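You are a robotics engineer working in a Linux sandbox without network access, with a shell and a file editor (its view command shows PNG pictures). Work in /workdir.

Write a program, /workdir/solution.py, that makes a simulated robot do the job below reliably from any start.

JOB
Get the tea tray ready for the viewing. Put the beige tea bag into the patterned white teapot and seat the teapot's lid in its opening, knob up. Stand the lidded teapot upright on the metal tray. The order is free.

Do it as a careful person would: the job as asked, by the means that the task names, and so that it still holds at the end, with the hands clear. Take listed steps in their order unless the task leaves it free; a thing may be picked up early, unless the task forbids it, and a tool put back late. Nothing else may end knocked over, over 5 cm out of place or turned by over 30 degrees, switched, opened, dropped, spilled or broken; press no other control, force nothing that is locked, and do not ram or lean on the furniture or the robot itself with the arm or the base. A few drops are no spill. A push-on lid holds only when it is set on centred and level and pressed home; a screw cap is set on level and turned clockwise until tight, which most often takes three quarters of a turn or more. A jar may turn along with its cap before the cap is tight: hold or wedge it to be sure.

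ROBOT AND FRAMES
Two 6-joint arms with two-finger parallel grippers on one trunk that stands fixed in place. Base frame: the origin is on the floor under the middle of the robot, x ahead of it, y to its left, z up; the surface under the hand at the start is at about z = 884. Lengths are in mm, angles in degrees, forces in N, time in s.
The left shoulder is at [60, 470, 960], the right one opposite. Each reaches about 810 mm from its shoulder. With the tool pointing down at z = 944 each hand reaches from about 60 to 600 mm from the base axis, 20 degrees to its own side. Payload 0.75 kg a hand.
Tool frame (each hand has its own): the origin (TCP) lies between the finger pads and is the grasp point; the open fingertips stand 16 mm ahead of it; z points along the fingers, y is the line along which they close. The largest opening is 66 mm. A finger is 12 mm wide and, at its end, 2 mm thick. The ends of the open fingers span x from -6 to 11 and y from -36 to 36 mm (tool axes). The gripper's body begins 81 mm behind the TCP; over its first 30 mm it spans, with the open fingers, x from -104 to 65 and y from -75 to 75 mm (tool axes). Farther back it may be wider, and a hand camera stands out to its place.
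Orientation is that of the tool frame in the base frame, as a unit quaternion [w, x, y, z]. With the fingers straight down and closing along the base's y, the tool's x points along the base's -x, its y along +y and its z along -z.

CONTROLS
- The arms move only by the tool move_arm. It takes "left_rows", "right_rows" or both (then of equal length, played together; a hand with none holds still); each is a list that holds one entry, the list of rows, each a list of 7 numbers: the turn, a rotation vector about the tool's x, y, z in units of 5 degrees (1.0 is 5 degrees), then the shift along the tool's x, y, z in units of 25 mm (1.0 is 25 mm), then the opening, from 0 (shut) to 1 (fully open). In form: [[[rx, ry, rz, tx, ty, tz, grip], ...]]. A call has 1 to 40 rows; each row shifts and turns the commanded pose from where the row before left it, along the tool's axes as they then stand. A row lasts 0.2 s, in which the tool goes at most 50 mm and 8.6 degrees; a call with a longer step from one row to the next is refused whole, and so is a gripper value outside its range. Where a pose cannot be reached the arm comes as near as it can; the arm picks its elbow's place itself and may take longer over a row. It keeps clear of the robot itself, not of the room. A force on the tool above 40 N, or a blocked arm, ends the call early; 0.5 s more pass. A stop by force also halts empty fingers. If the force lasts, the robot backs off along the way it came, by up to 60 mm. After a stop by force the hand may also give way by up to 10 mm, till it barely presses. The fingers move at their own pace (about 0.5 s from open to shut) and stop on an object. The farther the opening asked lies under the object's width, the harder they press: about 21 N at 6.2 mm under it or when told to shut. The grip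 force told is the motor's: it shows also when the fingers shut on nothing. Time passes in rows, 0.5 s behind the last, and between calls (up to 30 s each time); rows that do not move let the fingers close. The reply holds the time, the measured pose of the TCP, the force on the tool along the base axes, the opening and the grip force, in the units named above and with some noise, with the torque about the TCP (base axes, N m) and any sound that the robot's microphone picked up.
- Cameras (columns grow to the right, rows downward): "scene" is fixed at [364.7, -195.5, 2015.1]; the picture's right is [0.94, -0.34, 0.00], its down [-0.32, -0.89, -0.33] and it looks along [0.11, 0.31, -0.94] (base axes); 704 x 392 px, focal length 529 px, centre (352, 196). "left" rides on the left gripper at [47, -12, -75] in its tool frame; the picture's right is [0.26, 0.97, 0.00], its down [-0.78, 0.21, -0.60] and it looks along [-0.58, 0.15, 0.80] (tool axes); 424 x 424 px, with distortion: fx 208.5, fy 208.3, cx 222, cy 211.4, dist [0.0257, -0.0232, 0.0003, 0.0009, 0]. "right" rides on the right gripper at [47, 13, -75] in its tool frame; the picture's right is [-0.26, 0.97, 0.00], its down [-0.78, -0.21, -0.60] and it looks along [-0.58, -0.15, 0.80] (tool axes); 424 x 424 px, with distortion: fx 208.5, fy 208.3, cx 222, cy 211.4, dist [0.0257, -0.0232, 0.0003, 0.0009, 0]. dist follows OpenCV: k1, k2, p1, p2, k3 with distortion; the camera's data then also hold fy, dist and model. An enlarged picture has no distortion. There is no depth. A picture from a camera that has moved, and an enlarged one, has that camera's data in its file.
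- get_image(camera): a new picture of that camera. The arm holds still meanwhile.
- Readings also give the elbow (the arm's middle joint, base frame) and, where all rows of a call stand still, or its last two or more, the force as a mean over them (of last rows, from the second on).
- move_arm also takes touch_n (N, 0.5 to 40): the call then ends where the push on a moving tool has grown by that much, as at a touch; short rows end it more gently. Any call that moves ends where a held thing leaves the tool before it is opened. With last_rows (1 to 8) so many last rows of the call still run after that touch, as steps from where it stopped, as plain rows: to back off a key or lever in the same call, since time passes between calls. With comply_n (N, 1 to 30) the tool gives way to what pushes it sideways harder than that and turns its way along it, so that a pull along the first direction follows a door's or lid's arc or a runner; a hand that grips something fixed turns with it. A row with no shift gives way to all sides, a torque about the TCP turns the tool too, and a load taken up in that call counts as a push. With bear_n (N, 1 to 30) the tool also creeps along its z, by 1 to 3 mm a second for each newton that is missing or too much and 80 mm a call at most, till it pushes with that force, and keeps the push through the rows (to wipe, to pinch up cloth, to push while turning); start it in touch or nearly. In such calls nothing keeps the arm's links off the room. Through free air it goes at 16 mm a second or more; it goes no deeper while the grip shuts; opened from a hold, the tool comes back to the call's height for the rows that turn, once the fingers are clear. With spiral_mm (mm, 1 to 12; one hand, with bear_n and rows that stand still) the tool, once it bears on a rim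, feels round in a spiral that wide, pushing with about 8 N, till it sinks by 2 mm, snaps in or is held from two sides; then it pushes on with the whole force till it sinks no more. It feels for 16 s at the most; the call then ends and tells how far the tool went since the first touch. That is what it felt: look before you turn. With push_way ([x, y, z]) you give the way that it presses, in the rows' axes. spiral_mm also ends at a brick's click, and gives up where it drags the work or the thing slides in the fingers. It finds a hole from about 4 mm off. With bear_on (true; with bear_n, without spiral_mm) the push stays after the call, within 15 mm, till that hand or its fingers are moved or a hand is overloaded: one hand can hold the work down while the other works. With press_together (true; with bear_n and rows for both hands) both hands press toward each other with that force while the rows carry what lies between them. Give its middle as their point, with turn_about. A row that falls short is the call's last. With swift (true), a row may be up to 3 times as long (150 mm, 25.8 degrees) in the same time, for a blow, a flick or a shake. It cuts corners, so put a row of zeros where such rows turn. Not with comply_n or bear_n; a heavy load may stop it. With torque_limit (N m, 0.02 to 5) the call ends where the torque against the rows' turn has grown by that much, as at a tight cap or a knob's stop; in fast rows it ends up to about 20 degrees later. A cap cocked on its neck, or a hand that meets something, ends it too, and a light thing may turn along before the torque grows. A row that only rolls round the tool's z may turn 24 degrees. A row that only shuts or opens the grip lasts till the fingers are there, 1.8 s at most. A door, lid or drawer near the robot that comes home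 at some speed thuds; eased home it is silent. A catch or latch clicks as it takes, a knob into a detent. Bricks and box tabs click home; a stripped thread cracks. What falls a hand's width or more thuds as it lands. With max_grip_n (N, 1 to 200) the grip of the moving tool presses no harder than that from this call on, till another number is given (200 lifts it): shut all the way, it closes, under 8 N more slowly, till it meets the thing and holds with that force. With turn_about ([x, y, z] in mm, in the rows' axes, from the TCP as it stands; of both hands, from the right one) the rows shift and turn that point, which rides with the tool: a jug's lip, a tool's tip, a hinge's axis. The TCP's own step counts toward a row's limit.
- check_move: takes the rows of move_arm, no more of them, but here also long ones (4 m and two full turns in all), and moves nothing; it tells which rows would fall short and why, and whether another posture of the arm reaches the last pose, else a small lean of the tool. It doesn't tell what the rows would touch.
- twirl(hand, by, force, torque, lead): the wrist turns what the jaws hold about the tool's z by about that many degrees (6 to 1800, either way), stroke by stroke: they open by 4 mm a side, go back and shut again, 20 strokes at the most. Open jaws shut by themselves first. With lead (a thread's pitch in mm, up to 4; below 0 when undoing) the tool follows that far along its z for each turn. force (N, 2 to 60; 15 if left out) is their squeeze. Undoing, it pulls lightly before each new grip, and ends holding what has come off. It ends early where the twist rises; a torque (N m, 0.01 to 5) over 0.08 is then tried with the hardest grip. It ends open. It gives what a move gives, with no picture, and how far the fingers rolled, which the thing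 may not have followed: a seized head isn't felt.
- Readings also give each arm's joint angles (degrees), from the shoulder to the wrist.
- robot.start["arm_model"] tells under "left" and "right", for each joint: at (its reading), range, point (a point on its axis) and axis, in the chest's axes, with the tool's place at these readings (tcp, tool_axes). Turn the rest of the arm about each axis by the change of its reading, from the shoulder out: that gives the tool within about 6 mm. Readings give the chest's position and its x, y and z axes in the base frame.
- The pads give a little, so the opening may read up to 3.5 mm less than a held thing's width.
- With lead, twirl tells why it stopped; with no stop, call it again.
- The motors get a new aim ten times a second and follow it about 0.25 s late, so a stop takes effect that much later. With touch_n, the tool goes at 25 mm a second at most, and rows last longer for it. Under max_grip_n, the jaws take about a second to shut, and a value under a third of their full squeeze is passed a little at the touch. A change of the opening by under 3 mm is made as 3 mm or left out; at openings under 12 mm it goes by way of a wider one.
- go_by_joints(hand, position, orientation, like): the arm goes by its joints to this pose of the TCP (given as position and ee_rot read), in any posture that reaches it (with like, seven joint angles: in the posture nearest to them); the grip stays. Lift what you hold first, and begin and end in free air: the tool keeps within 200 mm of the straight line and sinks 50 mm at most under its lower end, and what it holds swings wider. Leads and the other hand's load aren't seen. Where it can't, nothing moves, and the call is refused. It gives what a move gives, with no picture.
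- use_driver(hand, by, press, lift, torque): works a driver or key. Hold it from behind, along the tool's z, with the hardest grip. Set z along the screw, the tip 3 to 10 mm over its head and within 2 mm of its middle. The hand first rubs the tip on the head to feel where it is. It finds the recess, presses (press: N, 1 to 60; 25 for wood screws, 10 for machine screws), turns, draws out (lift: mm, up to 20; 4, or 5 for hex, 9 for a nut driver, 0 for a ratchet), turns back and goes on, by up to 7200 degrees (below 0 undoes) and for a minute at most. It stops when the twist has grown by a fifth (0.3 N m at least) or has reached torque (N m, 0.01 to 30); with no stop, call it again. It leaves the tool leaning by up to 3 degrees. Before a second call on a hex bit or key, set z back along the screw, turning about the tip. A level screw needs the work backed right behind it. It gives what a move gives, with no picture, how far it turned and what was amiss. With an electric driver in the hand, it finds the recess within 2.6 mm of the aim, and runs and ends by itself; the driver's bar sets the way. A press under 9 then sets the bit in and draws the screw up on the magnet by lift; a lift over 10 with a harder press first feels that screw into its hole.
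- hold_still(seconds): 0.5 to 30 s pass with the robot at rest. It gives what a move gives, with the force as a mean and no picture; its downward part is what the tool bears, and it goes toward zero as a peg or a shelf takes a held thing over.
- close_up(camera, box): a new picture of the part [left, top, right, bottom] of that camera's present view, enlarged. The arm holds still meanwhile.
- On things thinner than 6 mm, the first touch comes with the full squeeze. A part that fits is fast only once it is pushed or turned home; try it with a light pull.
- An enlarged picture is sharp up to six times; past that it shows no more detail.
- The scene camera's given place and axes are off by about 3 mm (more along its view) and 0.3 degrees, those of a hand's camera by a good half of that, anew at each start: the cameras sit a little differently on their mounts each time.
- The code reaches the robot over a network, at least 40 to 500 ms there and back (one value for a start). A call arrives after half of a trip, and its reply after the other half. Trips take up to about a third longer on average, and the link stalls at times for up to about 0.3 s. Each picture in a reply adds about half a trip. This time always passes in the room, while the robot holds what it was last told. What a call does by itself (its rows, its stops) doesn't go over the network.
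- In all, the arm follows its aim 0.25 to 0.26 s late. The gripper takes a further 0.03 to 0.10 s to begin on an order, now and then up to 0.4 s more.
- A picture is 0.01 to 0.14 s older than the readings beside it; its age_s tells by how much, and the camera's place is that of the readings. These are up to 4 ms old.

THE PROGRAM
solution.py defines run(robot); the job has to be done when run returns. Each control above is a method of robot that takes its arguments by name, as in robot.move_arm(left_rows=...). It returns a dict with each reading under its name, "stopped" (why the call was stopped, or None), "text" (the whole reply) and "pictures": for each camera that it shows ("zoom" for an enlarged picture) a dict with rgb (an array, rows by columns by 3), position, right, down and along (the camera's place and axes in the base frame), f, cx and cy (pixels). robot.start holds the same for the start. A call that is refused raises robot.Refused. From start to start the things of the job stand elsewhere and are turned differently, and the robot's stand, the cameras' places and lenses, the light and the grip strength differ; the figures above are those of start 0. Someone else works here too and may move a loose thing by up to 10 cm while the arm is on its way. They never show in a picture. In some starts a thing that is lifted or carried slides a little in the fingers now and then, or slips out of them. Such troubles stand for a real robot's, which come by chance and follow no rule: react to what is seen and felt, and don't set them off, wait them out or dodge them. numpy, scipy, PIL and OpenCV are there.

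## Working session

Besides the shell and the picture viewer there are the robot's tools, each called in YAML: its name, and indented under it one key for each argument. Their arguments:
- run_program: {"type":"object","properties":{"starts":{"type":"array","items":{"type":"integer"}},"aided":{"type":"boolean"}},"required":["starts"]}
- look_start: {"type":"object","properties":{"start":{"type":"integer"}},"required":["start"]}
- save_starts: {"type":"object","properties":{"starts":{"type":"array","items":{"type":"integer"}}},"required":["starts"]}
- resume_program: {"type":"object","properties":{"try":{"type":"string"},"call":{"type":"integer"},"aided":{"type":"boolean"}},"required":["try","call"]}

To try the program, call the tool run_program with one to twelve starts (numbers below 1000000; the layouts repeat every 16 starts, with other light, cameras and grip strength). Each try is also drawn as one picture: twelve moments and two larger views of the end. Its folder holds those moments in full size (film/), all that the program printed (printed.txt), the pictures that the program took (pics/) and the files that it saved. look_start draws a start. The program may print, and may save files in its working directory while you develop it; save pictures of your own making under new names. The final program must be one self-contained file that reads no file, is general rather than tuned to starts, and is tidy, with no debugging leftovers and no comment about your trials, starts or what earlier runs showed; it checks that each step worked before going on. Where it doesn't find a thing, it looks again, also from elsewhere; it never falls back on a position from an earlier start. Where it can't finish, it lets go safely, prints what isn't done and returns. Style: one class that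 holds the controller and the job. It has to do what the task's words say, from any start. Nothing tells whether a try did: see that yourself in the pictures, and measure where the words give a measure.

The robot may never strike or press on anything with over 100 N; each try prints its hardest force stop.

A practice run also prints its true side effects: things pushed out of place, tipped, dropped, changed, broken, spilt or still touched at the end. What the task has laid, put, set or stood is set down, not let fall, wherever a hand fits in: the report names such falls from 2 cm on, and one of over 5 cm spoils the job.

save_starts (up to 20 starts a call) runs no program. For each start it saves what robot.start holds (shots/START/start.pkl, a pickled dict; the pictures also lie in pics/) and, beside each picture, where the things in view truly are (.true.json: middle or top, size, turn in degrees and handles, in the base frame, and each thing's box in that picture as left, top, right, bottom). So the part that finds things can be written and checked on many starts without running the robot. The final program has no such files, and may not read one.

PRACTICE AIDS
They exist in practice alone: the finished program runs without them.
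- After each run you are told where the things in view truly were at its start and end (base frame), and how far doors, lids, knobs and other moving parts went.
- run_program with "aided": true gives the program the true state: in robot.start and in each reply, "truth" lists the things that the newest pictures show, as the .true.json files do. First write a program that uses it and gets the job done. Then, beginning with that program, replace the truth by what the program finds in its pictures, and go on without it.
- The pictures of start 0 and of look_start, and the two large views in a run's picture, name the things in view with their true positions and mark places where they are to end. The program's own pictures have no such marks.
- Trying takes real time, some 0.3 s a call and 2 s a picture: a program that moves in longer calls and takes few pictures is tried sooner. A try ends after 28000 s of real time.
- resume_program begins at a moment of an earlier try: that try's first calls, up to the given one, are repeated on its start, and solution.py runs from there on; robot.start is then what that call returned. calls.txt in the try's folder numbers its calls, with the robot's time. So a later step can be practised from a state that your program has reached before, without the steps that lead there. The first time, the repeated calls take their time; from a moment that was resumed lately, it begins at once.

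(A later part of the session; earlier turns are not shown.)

View /workdir/tmp/m0.png

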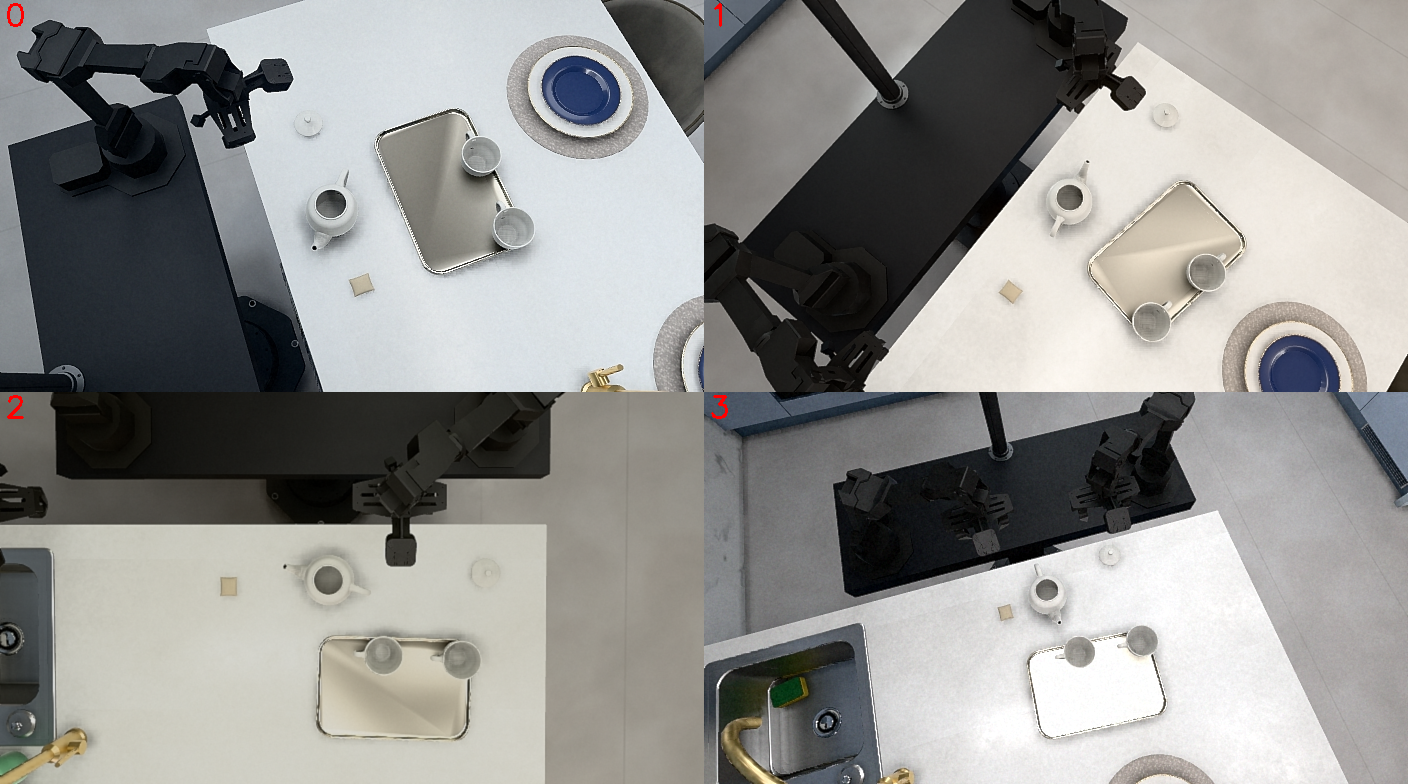

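View /workdir/tmp/m1.png

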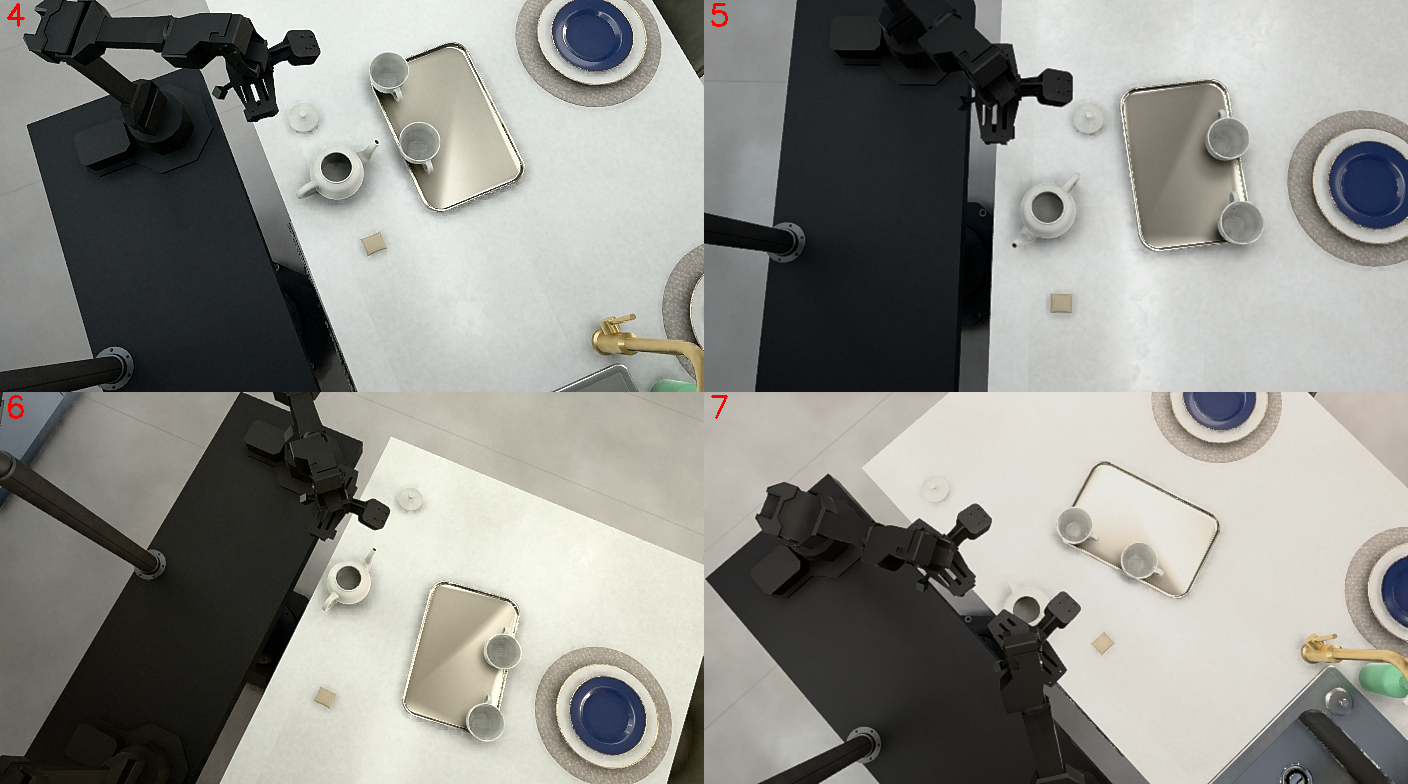

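View /workdir/tmp/m2.png

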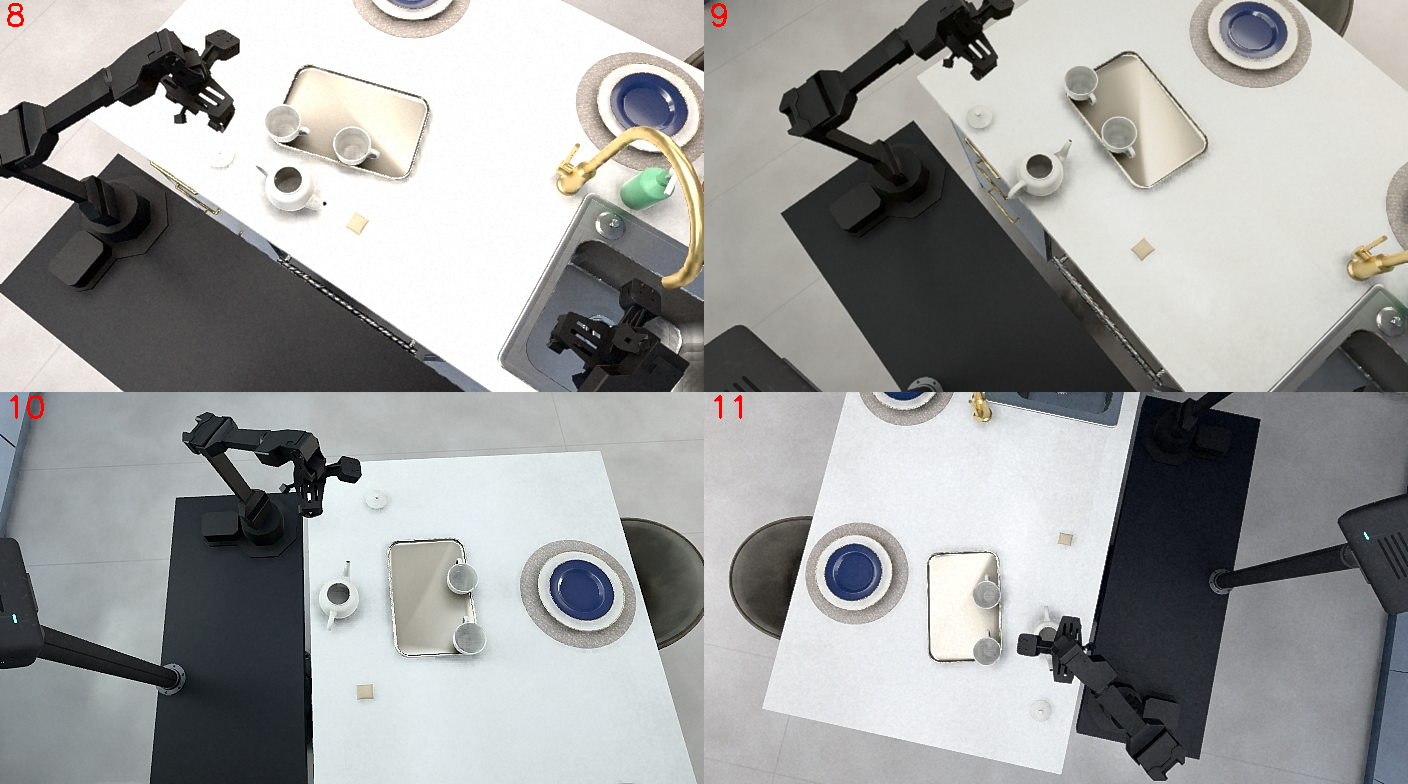

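View /workdir/tmp/m3.png

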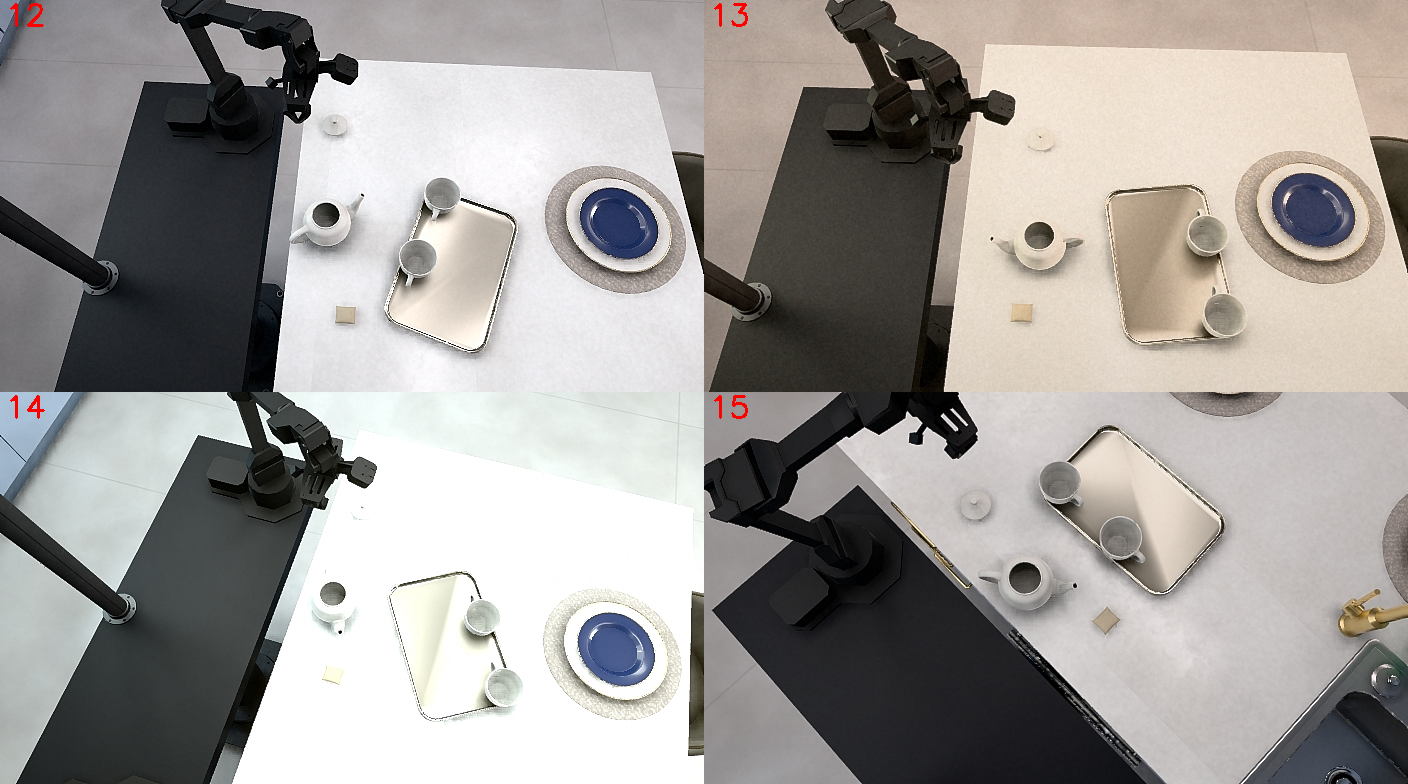

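```bash
cd /workdir; cat > solution.py <<'E'
import numpy as np, pickle
from scipy.spatial.transform import Rotation as Rot
def Rq(q): return Rot.from_quat([q[1],q[2],q[3],q[0]]).as_matrix()
def frame(az,tilt,roll=0):
    D=np.diag([-1.,1,-1])
    return Rot.from_euler('z',az,degrees=True).as_matrix()@Rot.from_euler('y',-tilt,degrees=True).as_matrix()@D@Rot.from_euler('z',roll,degrees=True).as_matrix()
def run(robot):
    log=[]
    r=robot.start
    T={t['name']:t for t in r['truth']} if isinstance(r['truth'],list) else r['truth']
    print(T)
    sc=r['pictures']['scene']
    def proj(p):
        d=np.array(p)-sc['position']; z=d@sc['along']
        return sc['cx']+sc['f']*(d@sc['right'])/z, sc['cy']+sc['f']*(d@sc['down'])/z
    for n,w in (('teapot',58),('teapot lid',58),('tea bag',58)):
        u,v=proj(T[n]['centre'])
        z=robot.close_up(camera='scene',box=[int(u-w),int(v-w*.56),int(u+w),int(v+w*.56)])
        print(z['text']); print({k:(v if k!='rgb' else v.shape) for k,v in z['pictures']['zoom'].items()})
        log.append(z)
    st={'p':np.array(r['left_position']),'R':Rq(r['left_ee_rot'])}
    def go(p,R,g=1,step=30):
        p=np.array(p,float);p0,R0=st['p'],st['R']
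        rv=Rot.from_matrix(R0.T@R).as_rotvec()
        n=int(max(1,np.ceil(np.linalg.norm(p-p0)/step),np.ceil(np.degrees(np.linalg.norm(rv))/7)))
        rows=[];Rc=R0
        for i in range(n):
            rows.append(list(np.degrees(rv/n)/5)+list(Rc.T@(p-p0)/n/25)+[g]); Rc=Rc@Rot.from_rotvec(rv/n).as_matrix()
        o=robot.move_arm(left_rows=[rows])
        st['p'],st['R']=p,R
        print('cmd',p,'got',o['left_position'],np.round(np.array(o['left_position'])-p,1),np.round(np.degrees(Rot.from_matrix(Rq(o['left_ee_rot'])@R.T).as_rotvec()),1),o['stopped'],list(o['pictures']))
        log.append(o)
        return o
    c=np.array(T['teapot']['centre'])
    o=go([c[0],c[1],1100],frame(-40,0)); print(o['text'])
    for i in range(3): go(st['p'],st['R'])
    log.append(robot.get_image(camera='left'))
    go([c[0],c[1],1030],frame(-40,0))
    log.append(robot.get_image(camera='left'))
    log.append(robot.close_up(camera='left',box=[100,50,340,290]))
    go([c[0]-110,c[1]+90,1030],frame(-40,60))
    log.append(robot.get_image(camera='left'))
    go([c[0]-110,c[1]+90,960],frame(-40,90))
    log.append(robot.get_image(camera='left'))
    log.append(robot.close_up(camera='left',box=[100,50,340,290]))
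    o=robot.get_image(camera='scene'); print(o['text']); log.append(o)
    pickle.dump(log,open('log.pkl','wb'))
E
```

```text
(no output)
```

run_program:
  starts: [0]
  aided: true

```text
start 0: the program ran to its end; ended at 13 s after 17 calls; force stops 0; side effects: none; picture: runs/002_start0/film.png
truly, at the start (base frame, mm): tea bag middle [450.0, -20.0, 890.0]; teapot middle [440.0, 143.0, 932.0], turned 51.0 degrees; teapot lid middle [464.0, 381.0, 901.0], turned -86.0 degrees; tea tray top [707.0, 120.0, 889.0], turned 90.0 degrees
truly, at the end (base frame, mm): tea bag middle [450.0, -20.0, 890.0]; teapot middle [440.0, 143.0, 932.0], turned 51.0 degrees; teapot lid middle [464.0, 381.0, 901.0], turned -86.0 degrees; tea tray top [707.0, 120.0, 889.0], turned 90.0 degrees; tea tray middle [707.0, 120.0, 893.0], turned 90.0 degrees
 32.0], 'yaw': -86.0, 'tilt': 0, 'foot_top_z': [885.0, 917.0], 'handles': [[464.0, 381.0, 914.0]]}, 'tea tray': {'name': 'tea tray', 'top': [707.0, 120.0, 889.0], 'size': [330.0, 210.0], 'yaw': 90.0}}
6.03 times; it has an f, cx and cy of its own
{'position': array([ 364.7, -195.5, 2015.1]), 'right': array([ 0.9397, -0.3421,  0.    ]), 'down': array([-0.323 , -0.8873, -0.3291]), 'along': array([ 0.1126,  0.3093, -0.9443]), 'f': 3187.8, 'cx': 478.6, 'cy': 108.6, 'age_s': 0.086, 'rgb': (392, 704, 3)}
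6.03 times; it has an f, cx and cy of its own
{'position': array([ 364.7, -195.5, 2015.1]), 'right': array([ 0.9397, -0.3421,  0.    ]), 'down': array([-0.323 , -0.8873, -0.3291]), 'along': array([ 0.1126,  0.3093, -0.9443]), 'f': 3187.8, 'cx': 623.4, 'cy': 651.3, 'age_s': 0.052, 'rgb': (392, 704, 3)}
6.03 times; it has an f, cx and cy of its own
{'position': array([ 364.7, -195.5, 2015.1]), 'right': array([ 0.9397, -0.3421,  0.    ]), 'down': array([-0.323 , -0.8873, -0.3291]), 'along': array([ 0.1126,  0.3093, -0.9443]), 'f': 3187.8, 'cx': 297.7, 'cy': -331.7, 'age_s': 0.095, 'rgb': (392, 704, 3)}
cmd [ 440.  143. 1100.] got [439.0, 144.2, 1098.8] [-1.   1.2 -1.2] [0.2 0.2 0.2] None []
t: 3.1
left_position: [439.0, 144.2, 1098.8]
left_ee_rot: [-0.002, 0.34, 0.94, 0.001]
left_force: [-13.3, 12.1, -8.6]
left_ft_torque: [-0.25, -0.17, -0.01]
left_grip_width: 66.0
left_grip_force: 0.1
left_joint angles: [40.7, 41.0, 0.0, 18.8, 0.0, 120.6, 0.9]
left_elbow: [243.0, 312.0, 1147.0]
right_position: [300.7, -469.9, 1157.9]
right_ee_rot: [-0.003, 0.0, 1.0, 0.002]
right_force: [0.6, 1.3, -0.5]
right_ft_torque: [-0.05, -0.03, -0.08]
right_grip_width: 66.0
right_grip_force: 0.0
right_joint angles: [-0.1, -19.2, 0.0, 90.8, 0.2, 108.9, 0.0]
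right_elbow: [17.1, -470.0, 1263.0]
left joints allow a turn about the tool's z of: [10.0, -10.0]
chest position: [0.0, -0.1, 959.9]
chest axes: [[1.0, 0.0, 0.0], [0.0, 1.0, 0.0], [0.0, 0.0, 1.0]]
cmd [ 440.  143. 1100.] got [439.2, 144.1, 1100.5] [-0.8  1.1  0.5] [0.  0.  0.2] None []
cmd [ 440.  143. 1100.] got [439.2, 144.1, 1100.5] [-0.8  1.1  0.5] [0.  0.  0.2] None []
cmd [ 440.  143. 1100.] got [439.2, 144.0, 1100.6] [-0.8  1.   0.6] [-0.  -0.1  0.2] None []
cmd [ 440.  143. 1030.] got [442.7, 141.0, 1014.6] [  2.7  -2.  -15.4] [1.1 1.4 0.2] None []
cmd [ 330.  233. 1030.] got [332.3, 233.3, 1027.8] [ 2.3  0.3 -2.2] [0.3 0.4 0.4] None []
cmd [330. 233. 960.] got [331.1, 232.7, 1027.3] [ 1.1 -0.3 67.3] [18.8 22.4 -0.1] None []
taken
```

```bash
cd /workdir; ls runs/002_start0 runs/002_start0/pics runs/002_start0/film; cat runs/002_start0/calls.txt | cut -c1-200; tail -25 runs/002_start0/printed.txt; cd runs/002_start0/pics; python3 -c "
import cv2,glob,numpy as np
f=sorted(glob.glob('*zoom*.png'));print(f)
a=[cv2.imread(x) for x in f[:3]]
cv2.imwrite('/workdir/tmp/a.png',np.vstack([np.hstack(a[:2]),np.hstack([a[2],a[2]*0])]))
g=sorted(glob.glob('*left.png'))[1:]+f[3:];print(g)
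a=[cv2.imread(x) for x in g]
cv2.imwrite('/workdir/tmp/b.png',np.vstack([np.hstack(a[:3]),np.hstack(a[3:6])]))
"
```

```text
runs/002_start0:
calls.txt
film
film.png
log.pkl
pics
printed.txt
solution.py

runs/002_start0/film:
00_0s.png
01_0s.png
02_6s.png
03_6s.png
04_6s.png
05_11s.png
06_11s.png
07_13s.png
08_13s.png
09_13s.png
10_13s.png
11_13s.png

runs/002_start0/pics:
000_left.json
000_left.png
000_right.json
000_right.png
000_scene.json
000_scene.png
001_zoom.json
001_zoom.png
002_zoom.json
002_zoom.png
003_zoom.json
003_zoom.png
009_left.json
009_left.png
011_left.json
011_left.png
012_zoom.json
012_zoom.png
014_left.json
014_left.png
017_left.json
017_left.png
018_zoom.json
018_zoom.png
019_scene.json
019_scene.png
1 0.1 s close_up
2 0.4 s close_up
3 0.8 s close_up
4 3.1 s move_arm
5 4.1 s move_arm
6 5.0 s move_arm
7 5.9 s move_arm
8 6.1 s get_image
9 7.5 s move_arm
10 7.7 s get_image
11 8.0 s close_up
12 10.8 s move_arm
13 11.0 s get_image
14 12.0 s move_arm
15 12.4 s get_image
16 12.7 s close_up
17 13.0 s get_image
left_ee_rot: [-0.002, 0.34, 0.94, 0.001]
left_force: [-13.3, 12.1, -8.6]
left_ft_torque: [-0.25, -0.17, -0.01]
left_grip_width: 66.0
left_grip_force: 0.1
left_joint angles: [40.7, 41.0, 0.0, 18.8, 0.0, 120.6, 0.9]
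left_elbow: [243.0, 312.0, 1147.0]
right_position: [300.7, -469.9, 1157.9]
right_ee_rot: [-0.003, 0.0, 1.0, 0.002]
right_force: [0.6, 1.3, -0.5]
right_ft_torque: [-0.05, -0.03, -0.08]
right_grip_width: 66.0
right_grip_force: 0.0
right_joint angles: [-0.1, -19.2, 0.0, 90.8, 0.2, 108.9, 0.0]
right_elbow: [17.1, -470.0, 1263.0]
left joints allow a turn about the tool's z of: [10.0, -10.0]
chest position: [0.0, -0.1, 959.9]
chest axes: [[1.0, 0.0, 0.0], [0.0, 1.0, 0.0], [0.0, 0.0, 1.0]]
cmd [ 440.  143. 1100.] got [439.2, 144.1, 1100.5] [-0.8  1.1  0.5] [0.  0.  0.2] None []
cmd [ 440.  143. 1100.] got [439.2, 144.1, 1100.5] [-0.8  1.1  0.5] [0.  0.  0.2] None []
cmd [ 440.  143. 1100.] got [439.2, 144.0, 1100.6] [-0.8  1.   0.6] [-0.  -0.1  0.2] None []
cmd [ 440.  143. 1030.] got [442.7, 141.0, 1014.6] [  2.7  -2.  -15.4] [1.1 1.4 0.2] None []
cmd [ 330.  233. 1030.] got [332.3, 233.3, 1027.8] [ 2.3  0.3 -2.2] [0.3 0.4 0.4] None []
cmd [330. 233. 960.] got [331.1, 232.7, 1027.3] [ 1.1 -0.3 67.3] [18.8 22.4 -0.1] None []
taken
['001_zoom.png', '002_zoom.png', '003_zoom.png', '012_zoom.png', '018_zoom.png']
['009_left.png', '011_left.png', '014_left.png', '017_left.png', '012_zoom.png', '018_zoom.png']
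```

View /workdir/tmp/a.png

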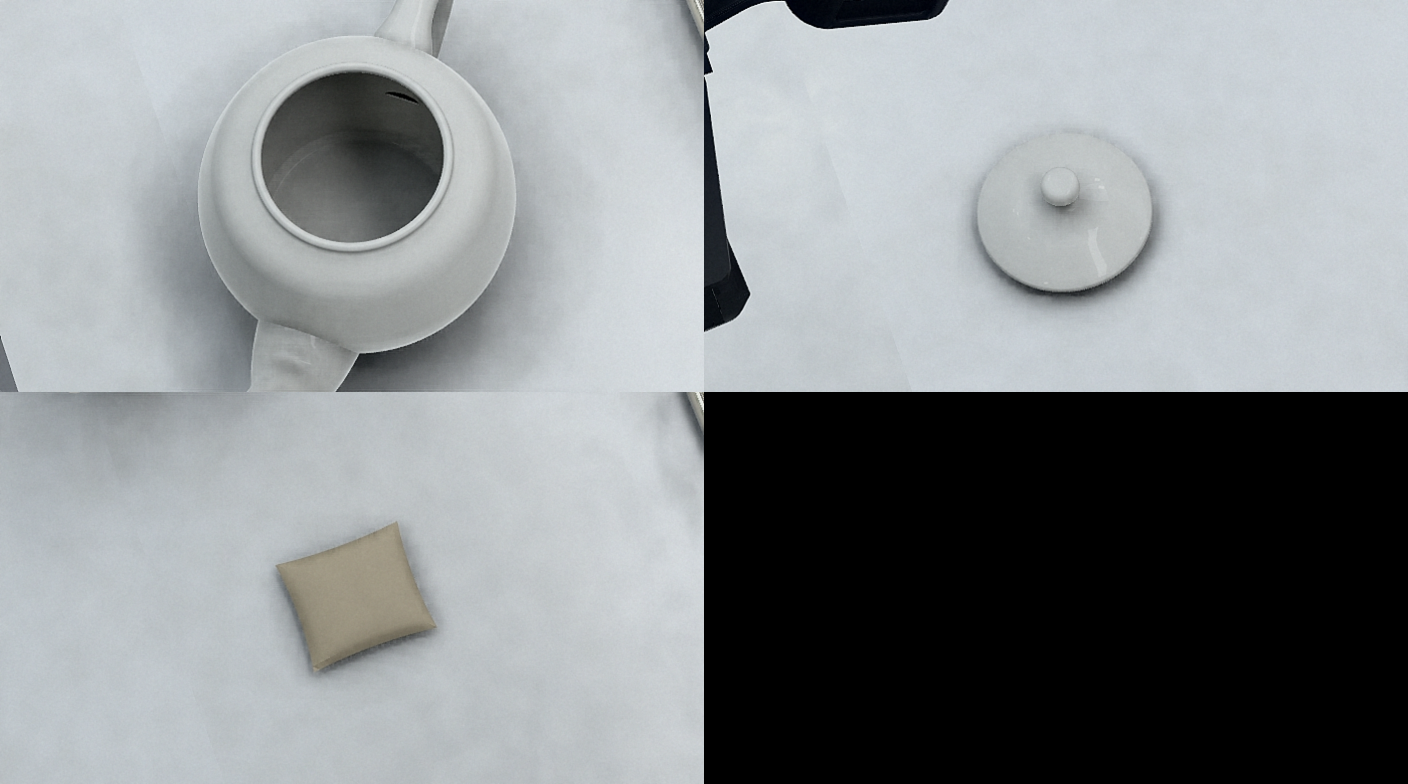

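View /workdir/tmp/b.png

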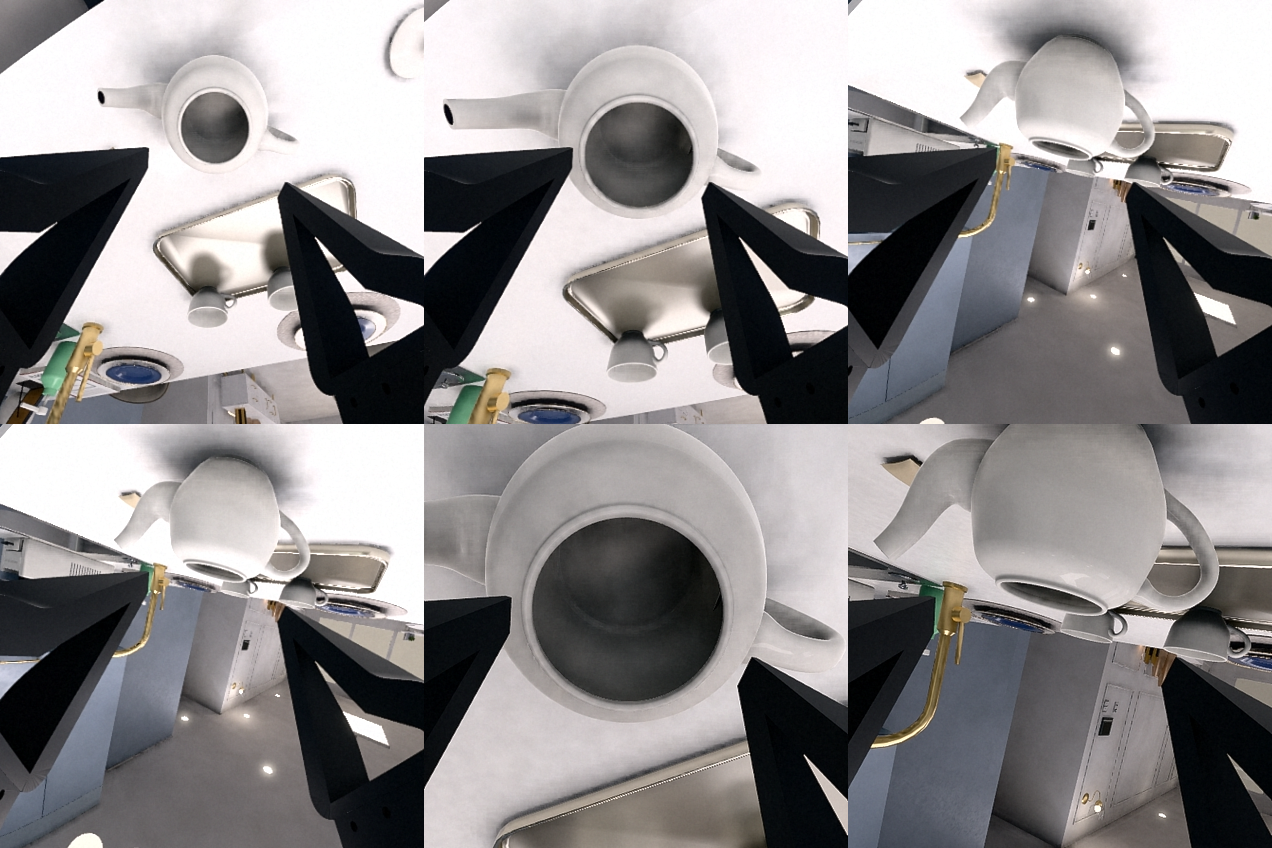

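```bash
cd /workdir; cat > tmp/lib0.py <<'E'
import numpy as np, pickle
from scipy.spatial.transform import Rotation as Rot
np.set_printoptions(precision=1,suppress=True,linewidth=160)
def Rq(q): return Rot.from_quat([q[1],q[2],q[3],q[0]]).as_matrix()
def frame(az,tilt,roll=0):
    D=np.diag([-1.,1,-1])
    return Rot.from_euler('z',az,degrees=True).as_matrix()@Rot.from_euler('y',-tilt,degrees=True).as_matrix()@D@Rot.from_euler('z',roll,degrees=True).as_matrix()
class X:
    def __init__(s,robot):
        s.r=robot; s.log=[]; r=robot.start
        s.T={t['name']:t for t in r.get('truth',[])}
        s.p={h:np.array(r[h+'_position']) for h in('left','right')}
        s.R={h:Rq(r[h+'_ee_rot']) for h in('left','right')}
        s.g={'left':1,'right':1}
        s.log.append(('start',r))
    def go(s,p=None,R=None,g=None,step=30,h='left',hold=0,turn=7,**kw):
        p0,R0=s.p[h],s.R[h]
        p=p0 if p is None else np.array(p,float); R=R0 if R is None else R
        g=s.g[h] if g is None else g
        rv=Rot.from_matrix(R0.T@R).as_rotvec()
        n=int(max(1,np.ceil(np.linalg.norm(p-p0)/step),np.ceil(np.degrees(np.linalg.norm(rv))/turn)))
        rows=[];Rc=R0
        for i in range(n):
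            rows.append(list(np.degrees(rv/n)/5)+list(Rc.T@(p-p0)/n/25)+[g]); Rc=Rc@Rot.from_rotvec(rv/n).as_matrix()
        rows+=[[0]*6+[g]]*hold
        o=s.r.move_arm(**{h+'_rows':[rows]},**kw)
        s.p[h],s.R[h],s.g[h]=p,R,g
        print('cmd',p,'got',o[h+'_position'],'d',np.array(o[h+'_position'])-p,np.degrees(Rot.from_matrix(Rq(o[h+'_ee_rot'])@R.T).as_rotvec()),'F',o[h+'_force'],'w',o[h+'_grip_width'],o[h+'_grip_force'],o['stopped'] or '')
        s.log.append(('move',dict(o,cmd=(h,p,R))))
        return o
    def pic(s,cam,box=None,tag=''):
        o=s.r.get_image(camera=cam) if box is None else s.r.close_up(camera=cam,box=box)
        s.log.append(('pic',dict(o,cam=cam,tag=tag,box=box))); return o
    def zoom(s,p,w=58,tag=''):
        sc=s.r.start['pictures']['scene']
        d=np.array(p)-sc['position']; z=d@sc['along']
        u,v=sc['cx']+sc['f']*(d@sc['right'])/z, sc['cy']+sc['f']*(d@sc['down'])/z
        return s.pic('scene',[int(u-w),int(v-w*.56),int(u+w),int(v+w*.56)],tag)
    def save(s): pickle.dump(s.log,open('log.pkl','wb'))
E
cat tmp/lib0.py > solution.py; cat >> solution.py <<'E'
def run(robot):
    x=X(robot)
    x.go([366,210,1050],frame(-40,50))
    x.go([366,210,945],frame(-40,50))
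    x.pic('left'); x.pic('left',[90,60,350,320])
    x.go([366,210,1050],frame(-40,50))
    x.go([400,395,1050],frame(-12,50))
    x.go([400,395,925],frame(-12,45))
    x.pic('left'); x.pic('left',[150,100,300,250])
    x.go([400,300,1050],frame(-25,0))
    for ax in (2,0,1):
        for d in [-3]*6+[3]*8+[-3]*4:
            p=x.p['left'].copy(); p[ax]+=d; x.go(p)
    x.save()
E
```

```text
(no output)
```

run_program:
  starts: [0]
  aided: true

```text
start 0: the program ran to its end; ended at 64 s after 64 calls; force stops 0; side effects: none; picture: runs/003_start0/film.png
truly, at the start (base frame, mm): tea bag middle [450.0, -20.0, 890.0]; teapot middle [440.0, 143.0, 932.0], turned 51.0 degrees; teapot lid middle [464.0, 381.0, 901.0], turned -86.0 degrees; tea tray top [707.0, 120.0, 889.0], turned 90.0 degrees
truly, at the end (base frame, mm): tea bag middle [450.0, -20.0, 890.0]; teapot middle [440.0, 143.0, 932.0], turned 51.0 degrees; teapot lid middle [464.0, 381.0, 901.0], turned -86.0 degrees; tea tray top [707.0, 120.0, 889.0], turned 90.0 degrees; tea tray middle [707.0, 120.0, 893.0], turned 90.0 degrees; teacup middle [792.0, 162.0, 920.0], turned 90.0 degrees
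truly, parts that move: top island drawer slides from 0 (shut) to 424 (open) mm: 0 at the start, 0 to 0 on the way, 0 at the end
44.5] d [0.  0.6 0.5] [0.  0.1 0.2] F [1.2, 0.6, 2.3] w 66.0 0.2 
cmd [ 400.  300. 1044.] got [401.2, 300.0, 1042.7] d [ 1.2  0.  -1.3] [0.2 0.4 0. ] F [10.5, -3.8, 5.6] w 66.0 0.0 
cmd [ 397.  300. 1044.] got [399.2, 300.4, 1039.4] d [ 2.2  0.4 -4.6] [0.4 0.8 0. ] F [14.7, -6.6, 5.8] w 66.0 0.1 
cmd [ 394.  300. 1044.] got [396.0, 299.7, 1037.1] d [ 2.  -0.3 -6.9] [0.5 1.2 0. ] F [15.3, -6.9, 5.8] w 66.0 0.1 
cmd [ 394.  297. 1044.] got [394.8, 297.8, 1037.0] d [ 0.8  0.8 -7. ] [0.5 1.2 0. ] F [9.1, -3.4, 1.7] w 66.0 0.2 
cmd [ 394.  294. 1044.] got [393.4, 295.4, 1037.2] d [-0.6  1.4 -6.8] [0.5 1.2 0. ] F [-1.1, 1.4, -4.6] w 66.0 0.1 
cmd [ 394.  291. 1044.] got [392.9, 292.8, 1038.0] d [-1.1  1.8 -6. ] [0.4 1.  0. ] F [-5.4, 4.7, -7.9] w 66.0 0.0 
cmd [ 394.  288. 1044.] got [392.9, 290.0, 1040.0] d [-1.1  2.  -4. ] [0.3 0.6 0. ] F [-9.0, 6.0, -8.3] w 66.0 0.0 
cmd [ 394.  285. 1044.] got [392.9, 286.5, 1042.8] d [-1.1  1.5 -1.2] [0.2 0.2 0.2] F [-12.0, 7.1, -8.5] w 66.0 0.1 
cmd [ 394.  282. 1044.] got [392.5, 283.7, 1044.4] d [-1.5  1.7  0.4] [0.  0.1 0. ] F [-13.7, 8.6, -8.3] w 66.0 0.1 
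cmd [ 394.  285. 1044.] got [393.3, 284.3, 1044.4] d [-0.7 -0.7  0.4] [0.  0.  0.2] F [-3.6, 1.5, -0.8] w 66.0 0.0 
cmd [ 394.  288. 1044.] got [394.3, 286.7, 1044.3] d [ 0.3 -1.3  0.3] [0.  0.  0.2] F [2.3, -2.9, 2.7] w 66.0 0.0 
cmd [ 394.  291. 1044.] got [394.8, 289.3, 1043.1] d [ 0.8 -1.7 -0.9] [0.2 0.3 0.2] F [8.3, -4.7, 4.6] w 66.0 0.1 
cmd [ 394.  294. 1044.] got [395.5, 291.8, 1042.2] d [ 1.5 -2.2 -1.8] [0.2 0.3 0.2] F [10.0, -6.3, 5.3] w 66.0 0.0 
cmd [ 394.  297. 1044.] got [395.2, 294.9, 1040.0] d [ 1.2 -2.1 -4. ] [0.4 0.8 0.2] F [12.3, -7.4, 6.3] w 66.0 0.1 
cmd [ 394.  300. 1044.] got [395.5, 297.7, 1038.5] d [ 1.5 -2.3 -5.5] [0.4 1.  0.2] F [14.2, -9.0, 5.8] w 66.0 0.1 
cmd [ 394.  303. 1044.] got [395.5, 301.0, 1037.3] d [ 1.5 -2.  -6.7] [0.6 1.2 0.2] F [15.0, -8.7, 5.9] w 66.0 0.1 
cmd [ 394.  306. 1044.] got [395.3, 303.6, 1037.4] d [ 1.3 -2.4 -6.6] [0.6 1.2 0.2] F [15.9, -9.1, 5.7] w 66.0 0.1 
cmd [ 394.  303. 1044.] got [395.0, 303.4, 1037.5] d [ 1.   0.4 -6.5] [0.5 1.1 0. ] F [9.3, -4.1, 0.6] w 66.0 0.1 
cmd [ 394.  300. 1044.] got [393.8, 300.6, 1037.7] d [-0.2  0.6 -6.3] [0.5 1.1 0. ] F [-3.0, 3.0, -7.4] w 66.0 0.1 
cmd [ 394.  297. 1044.] got [393.4, 298.0, 1038.7] d [-0.6  1.  -5.3] [0.4 1.  0. ] F [-6.8, 4.5, -7.4] w 66.0 0.0 
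cmd [ 394.  294. 1044.] got [393.0, 295.7, 1039.7] d [-1.   1.7 -4.3] [0.3 0.8 0. ] F [-9.3, 4.9, -7.6] w 66.0 0.1
```

```bash
cd /workdir; r=$(ls -d runs/* | tail -1); cut -c1-120 $r/printed.txt; cd $r/pics; python3 -c "
import cv2,glob,numpy as np
f=sorted(glob.glob('*zoom*.png'));print(f)
a=[cv2.resize(cv2.imread(x)[::-1,::-1],None,fx=1.7,fy=1.7,interpolation=cv2.INTER_CUBIC) for x in f]
cv2.imwrite('/workdir/tmp/a.png',np.hstack(a))
"
```

```text
cmd [ 366.  210. 1050.] got [366.4, 208.9, 1049.7] d [ 0.4 -1.1 -0.3] [ 0.7  0.4 -0. ] F [6.8, -7.8, 4.9] w 66.0 0.1 
cmd [366. 210. 945.] got [367.5, 210.1, 950.4] d [1.5 0.1 5.4] [-0.3 -0.5 -0.2] F [-1.5, 0.9, 1.4] w 66.0 0.1 
cmd [ 366.  210. 1050.] got [364.7, 210.3, 1038.8] d [ -1.3   0.3 -11.2] [ 1.   1.1 -0.1] F [0.8, -0.1, -9.8] w 66.0 0.1
cmd [ 400.  395. 1050.] got [401.1, 393.2, 1048.1] d [ 1.1 -1.8 -1.9] [-0.1  0.5 -0.6] F [11.4, -3.3, 5.5] w 66.0 0.0 
cmd [400. 395. 925.] got [401.3, 393.0, 931.0] d [ 1.3 -2.   6. ] [-0.5 -0.4 -0.4] F [1.6, -1.7, 7.9] w 66.0 0.0 
cmd [ 400.  300. 1050.] got [397.9, 302.9, 1049.6] d [-2.1  2.9 -0.4] [-0.2 -0.3  0.2] F [-12.3, 6.3, -7.8] w 66.0 0.0 
cmd [ 400.  300. 1047.] got [398.1, 301.1, 1049.3] d [-1.9  1.1  2.3] [-0.1  0.1  0. ] F [-7.7, 4.4, -1.7] w 66.0 0.1 
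cmd [ 400.  300. 1044.] got [400.1, 300.2, 1048.9] d [0.1 0.2 4.9] [-0.3 -0.4  0. ] F [2.2, -1.6, 7.2] w 66.0 0.0 
cmd [ 400.  300. 1041.] got [400.0, 300.1, 1046.3] d [0.  0.1 5.3] [-0.3 -0.4  0. ] F [3.5, -0.9, 7.6] w 66.0 0.1 
cmd [ 400.  300. 1038.] got [400.0, 300.3, 1043.2] d [0.  0.3 5.2] [-0.3 -0.3  0. ] F [2.3, -1.5, 7.2] w 66.0 0.0 
cmd [ 400.  300. 1035.] got [400.3, 300.1, 1040.7] d [0.3 0.1 5.7] [-0.3 -0.4  0. ] F [2.0, -1.2, 7.7] w 66.0 0.1 
cmd [ 400.  300. 1032.] got [400.3, 300.0, 1037.3] d [0.3 0.  5.3] [-0.3 -0.4  0. ] F [3.3, -2.3, 6.5] w 66.0 0.2 
cmd [ 400.  300. 1035.] got [400.2, 300.1, 1037.1] d [0.2 0.1 2.1] [-0.3 -0.3  0. ] F [-3.6, 1.2, -0.7] w 66.0 0.0 
cmd [ 400.  300. 1038.] got [398.6, 301.0, 1037.1] d [-1.4  1.  -0.9] [-0.1  0.1  0.2] F [-10.6, 5.7, -6.6] w 66.0 0.0 
cmd [ 400.  300. 1041.] got [398.2, 301.3, 1039.7] d [-1.8  1.3 -1.3] [0.2 0.3 0. ] F [-12.5, 6.2, -8.2] w 66.0 0.0 
cmd [ 400.  300. 1044.] got [398.8, 301.0, 1043.1] d [-1.2  1.  -0.9] [0.  0.2 0. ] F [-12.5, 6.8, -7.4] w 66.0 0.1 
cmd [ 400.  300. 1047.] got [398.9, 300.9, 1046.3] d [-1.1  0.9 -0.7] [0.  0.2 0. ] F [-12.4, 5.8, -7.5] w 66.0 0.1 
cmd [ 400.  300. 1050.] got [398.7, 300.8, 1048.8] d [-1.3  0.8 -1.2] [0.2 0.3 0. ] F [-13.4, 6.2, -8.4] w 66.0 0.1 
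cmd [ 400.  300. 1053.] got [398.6, 301.2, 1051.8] d [-1.4  1.2 -1.2] [0.2 0.3 0. ] F [-12.4, 6.0, -8.3] w 66.0 0.0 
cmd [ 400.  300. 1056.] got [398.7, 300.9, 1054.2] d [-1.3  0.9 -1.8] [0.2 0.2 0. ] F [-11.8, 5.5, -9.6] w 66.0 0.0 
cmd [ 400.  300. 1053.] got [399.2, 300.6, 1054.4] d [-0.8  0.6  1.4] [0.  0.1 0. ] F [1.1, -0.2, 3.0] w 66.0 0.0 
cmd [ 400.  300. 1050.] got [400.2, 300.1, 1053.4] d [0.2 0.1 3.4] [-0.  -0.2  0. ] F [5.6, -2.2, 6.8] w 66.0 0.0 
cmd [ 400.  300. 1047.] got [400.4, 300.2, 1050.0] d [0.4 0.2 3. ] [-0.  -0.2  0. ] F [4.3, -2.6, 7.1] w 66.0 0.0 
cmd [ 400.  300. 1044.] got [400.7, 300.1, 1048.0] d [0.7 0.1 4. ] [-0.1 -0.3  0. ] F [4.8, -2.4, 7.3] w 66.0 0.1 
cmd [ 397.  300. 1044.] got [398.7, 300.4, 1044.5] d [1.7 0.4 0.5] [0.  0.2 0. ] F [9.8, -3.7, 7.1] w 66.0 0.0 
cmd [ 394.  300. 1044.] got [396.1, 299.8, 1041.0] d [ 2.1 -0.2 -3. ] [0.4 0.7 0. ] F [12.6, -5.3, 5.8] w 66.0 0.0 
cmd [ 391.  300. 1044.] got [393.7, 298.9, 1037.8] d [ 2.7 -1.1 -6.2] [0.5 1.1 0. ] F [15.0, -7.1, 5.5] w 66.0 0.2 
cmd [ 388.  300. 1044.] got [390.8, 299.4, 1037.8] d [ 2.8 -0.6 -6.2] [0.6 1.2 0.2] F [15.8, -6.9, 5.9] w 66.0 0.0 
cmd [ 385.  300. 1044.] got [387.3, 299.5, 1038.3] d [ 2.3 -0.5 -5.7] [0.6 1.2 0.2] F [15.6, -7.3, 5.2] w 66.0 0.0 
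cmd [ 382.  300. 1044.] got [384.7, 299.7, 1038.7] d [ 2.7 -0.3 -5.3] [0.5 1.1 0. ] F [15.4, -7.1, 6.2] w 66.0 0.0 
cmd [ 385.  300. 1044.] got [384.5, 299.6, 1038.3] d [-0.5 -0.4 -5.7] [0.5 1.1 0. ] F [-0.2, -0.4, -6.0] w 66.0 0.2 
cmd [ 388.  300. 1044.] got [385.2, 299.8, 1039.1] d [-2.8 -0.2 -4.9] [0.4 1.  0.2] F [-7.5, 3.1, -7.6] w 66.0 0.0 
cmd [ 391.  300. 1044.] got [387.9, 299.5, 1042.3] d [-3.1 -0.5 -1.7] [0.2 0.3 0.2] F [-11.3, 5.6, -6.8] w 66.0 0.1 
cmd [ 394.  300. 1044.] got [390.8, 300.2, 1044.3] d [-3.2  0.2  0.3] [0.  0.1 0.2] F [-13.6, 5.8, -7.9] w 66.0 0.0 
cmd [ 397.  300. 1044.] got [394.0, 300.1, 1044.1] d [-3.   0.1  0.1] [0.  0.1 0.2] F [-14.0, 6.6, -8.3] w 66.0 0.1 
cmd [ 400.  300. 1044.] got [396.9, 299.5, 1043.9] d [-3.1 -0.5 -0.1] [0.  0.1 0.2] F [-13.3, 5.5, -7.9] w 66.0 0.1 
cmd [ 403.  300. 1044.] got [399.6, 300.2, 1044.2] d [-3.4  0.2  0.2] [0.  0.1 0.2] F [-14.0, 7.1, -8.3] w 66.0 0.1 
cmd [ 406.  300. 1044.] got [402.9, 300.6, 1044.4] d [-3.1  0.6  0.4] [0.  0.1 0.2] F [-15.0, 6.0, -8.5] w 66.0 0.0 
cmd [ 403.  300. 1044.] got [403.0, 300.6, 1044.5] d [0.  0.6 0.5] [0.  0.1 0.2] F [1.2, 0.6, 2.3] w 66.0 0.2 
cmd [ 400.  300. 1044.] got [401.2, 300.0, 1042.7] d [ 1.2  0.  -1.3] [0.2 0.4 0. ] F [10.5, -3.8, 5.6] w 66.0 0.0 
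cmd [ 397.  300. 1044.] got [399.2, 300.4, 1039.4] d [ 2.2  0.4 -4.6] [0.4 0.8 0. ] F [14.7, -6.6, 5.8] w 66.0 0.1 
cmd [ 394.  300. 1044.] got [396.0, 299.7, 1037.1] d [ 2.  -0.3 -6.9] [0.5 1.2 0. ] F [15.3, -6.9, 5.8] w 66.0 0.1 
cmd [ 394.  297. 1044.] got [394.8, 297.8, 1037.0] d [ 0.8  0.8 -7. ] [0.5 1.2 0. ] F [9.1, -3.4, 1.7] w 66.0 0.2 
cmd [ 394.  294. 1044.] got [393.4, 295.4, 1037.2] d [-0.6  1.4 -6.8] [0.5 1.2 0. ] F [-1.1, 1.4, -4.6] w 66.0 0.1 
cmd [ 394.  291. 1044.] got [392.9, 292.8, 1038.0] d [-1.1  1.8 -6. ] [0.4 1.  0. ] F [-5.4, 4.7, -7.9] w 66.0 0.0 
cmd [ 394.  288. 1044.] got [392.9, 290.0, 1040.0] d [-1.1  2.  -4. ] [0.3 0.6 0. ] F [-9.0, 6.0, -8.3] w 66.0 0.0 
cmd [ 394.  285. 1044.] got [392.9, 286.5, 1042.8] d [-1.1  1.5 -1.2] [0.2 0.2 0.2] F [-12.0, 7.1, -8.5] w 66.0 0.1 
cmd [ 394.  282. 1044.] got [392.5, 283.7, 1044.4] d [-1.5  1.7  0.4] [0.  0.1 0. ] F [-13.7, 8.6, -8.3] w 66.0 0.1 
cmd [ 394.  285. 1044.] got [393.3, 284.3, 1044.4] d [-0.7 -0.7  0.4] [0.  0.  0.2] F [-3.6, 1.5, -0.8] w 66.0 0.0 
cmd [ 394.  288. 1044.] got [394.3, 286.7, 1044.3] d [ 0.3 -1.3  0.3] [0.  0.  0.2] F [2.3, -2.9, 2.7] w 66.0 0.0 
cmd [ 394.  291. 1044.] got [394.8, 289.3, 1043.1] d [ 0.8 -1.7 -0.9] [0.2 0.3 0.2] F [8.3, -4.7, 4.6] w 66.0 0.1 
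cmd [ 394.  294. 1044.] got [395.5, 291.8, 1042.2] d [ 1.5 -2.2 -1.8] [0.2 0.3 0.2] F [10.0, -6.3, 5.3] w 66.0 0.0 
cmd [ 394.  297. 1044.] got [395.2, 294.9, 1040.0] d [ 1.2 -2.1 -4. ] [0.4 0.8 0.2] F [12.3, -7.4, 6.3] w 66.0 0.1 
cmd [ 394.  300. 1044.] got [395.5, 297.7, 1038.5] d [ 1.5 -2.3 -5.5] [0.4 1.  0.2] F [14.2, -9.0, 5.8] w 66.0 0.1 
cmd [ 394.  303. 1044.] got [395.5, 301.0, 1037.3] d [ 1.5 -2.  -6.7] [0.6 1.2 0.2] F [15.0, -8.7, 5.9] w 66.0 0.1 
cmd [ 394.  306. 1044.] got [395.3, 303.6, 1037.4] d [ 1.3 -2.4 -6.6] [0.6 1.2 0.2] F [15.9, -9.1, 5.7] w 66.0 0.1 
cmd [ 394.  303. 1044.] got [395.0, 303.4, 1037.5] d [ 1.   0.4 -6.5] [0.5 1.1 0. ] F [9.3, -4.1, 0.6] w 66.0 0.1 
cmd [ 394.  300. 1044.] got [393.8, 300.6, 1037.7] d [-0.2  0.6 -6.3] [0.5 1.1 0. ] F [-3.0, 3.0, -7.4] w 66.0 0.1 
cmd [ 394.  297. 1044.] got [393.4, 298.0, 1038.7] d [-0.6  1.  -5.3] [0.4 1.  0. ] F [-6.8, 4.5, -7.4] w 66.0 0.0 
cmd [ 394.  294. 1044.] got [393.0, 295.7, 1039.7] d [-1.   1.7 -4.3] [0.3 0.8 0. ] F [-9.3, 4.9, -7.6] w 66.0 0.1 
['004_zoom.png', '011_zoom.png']
```

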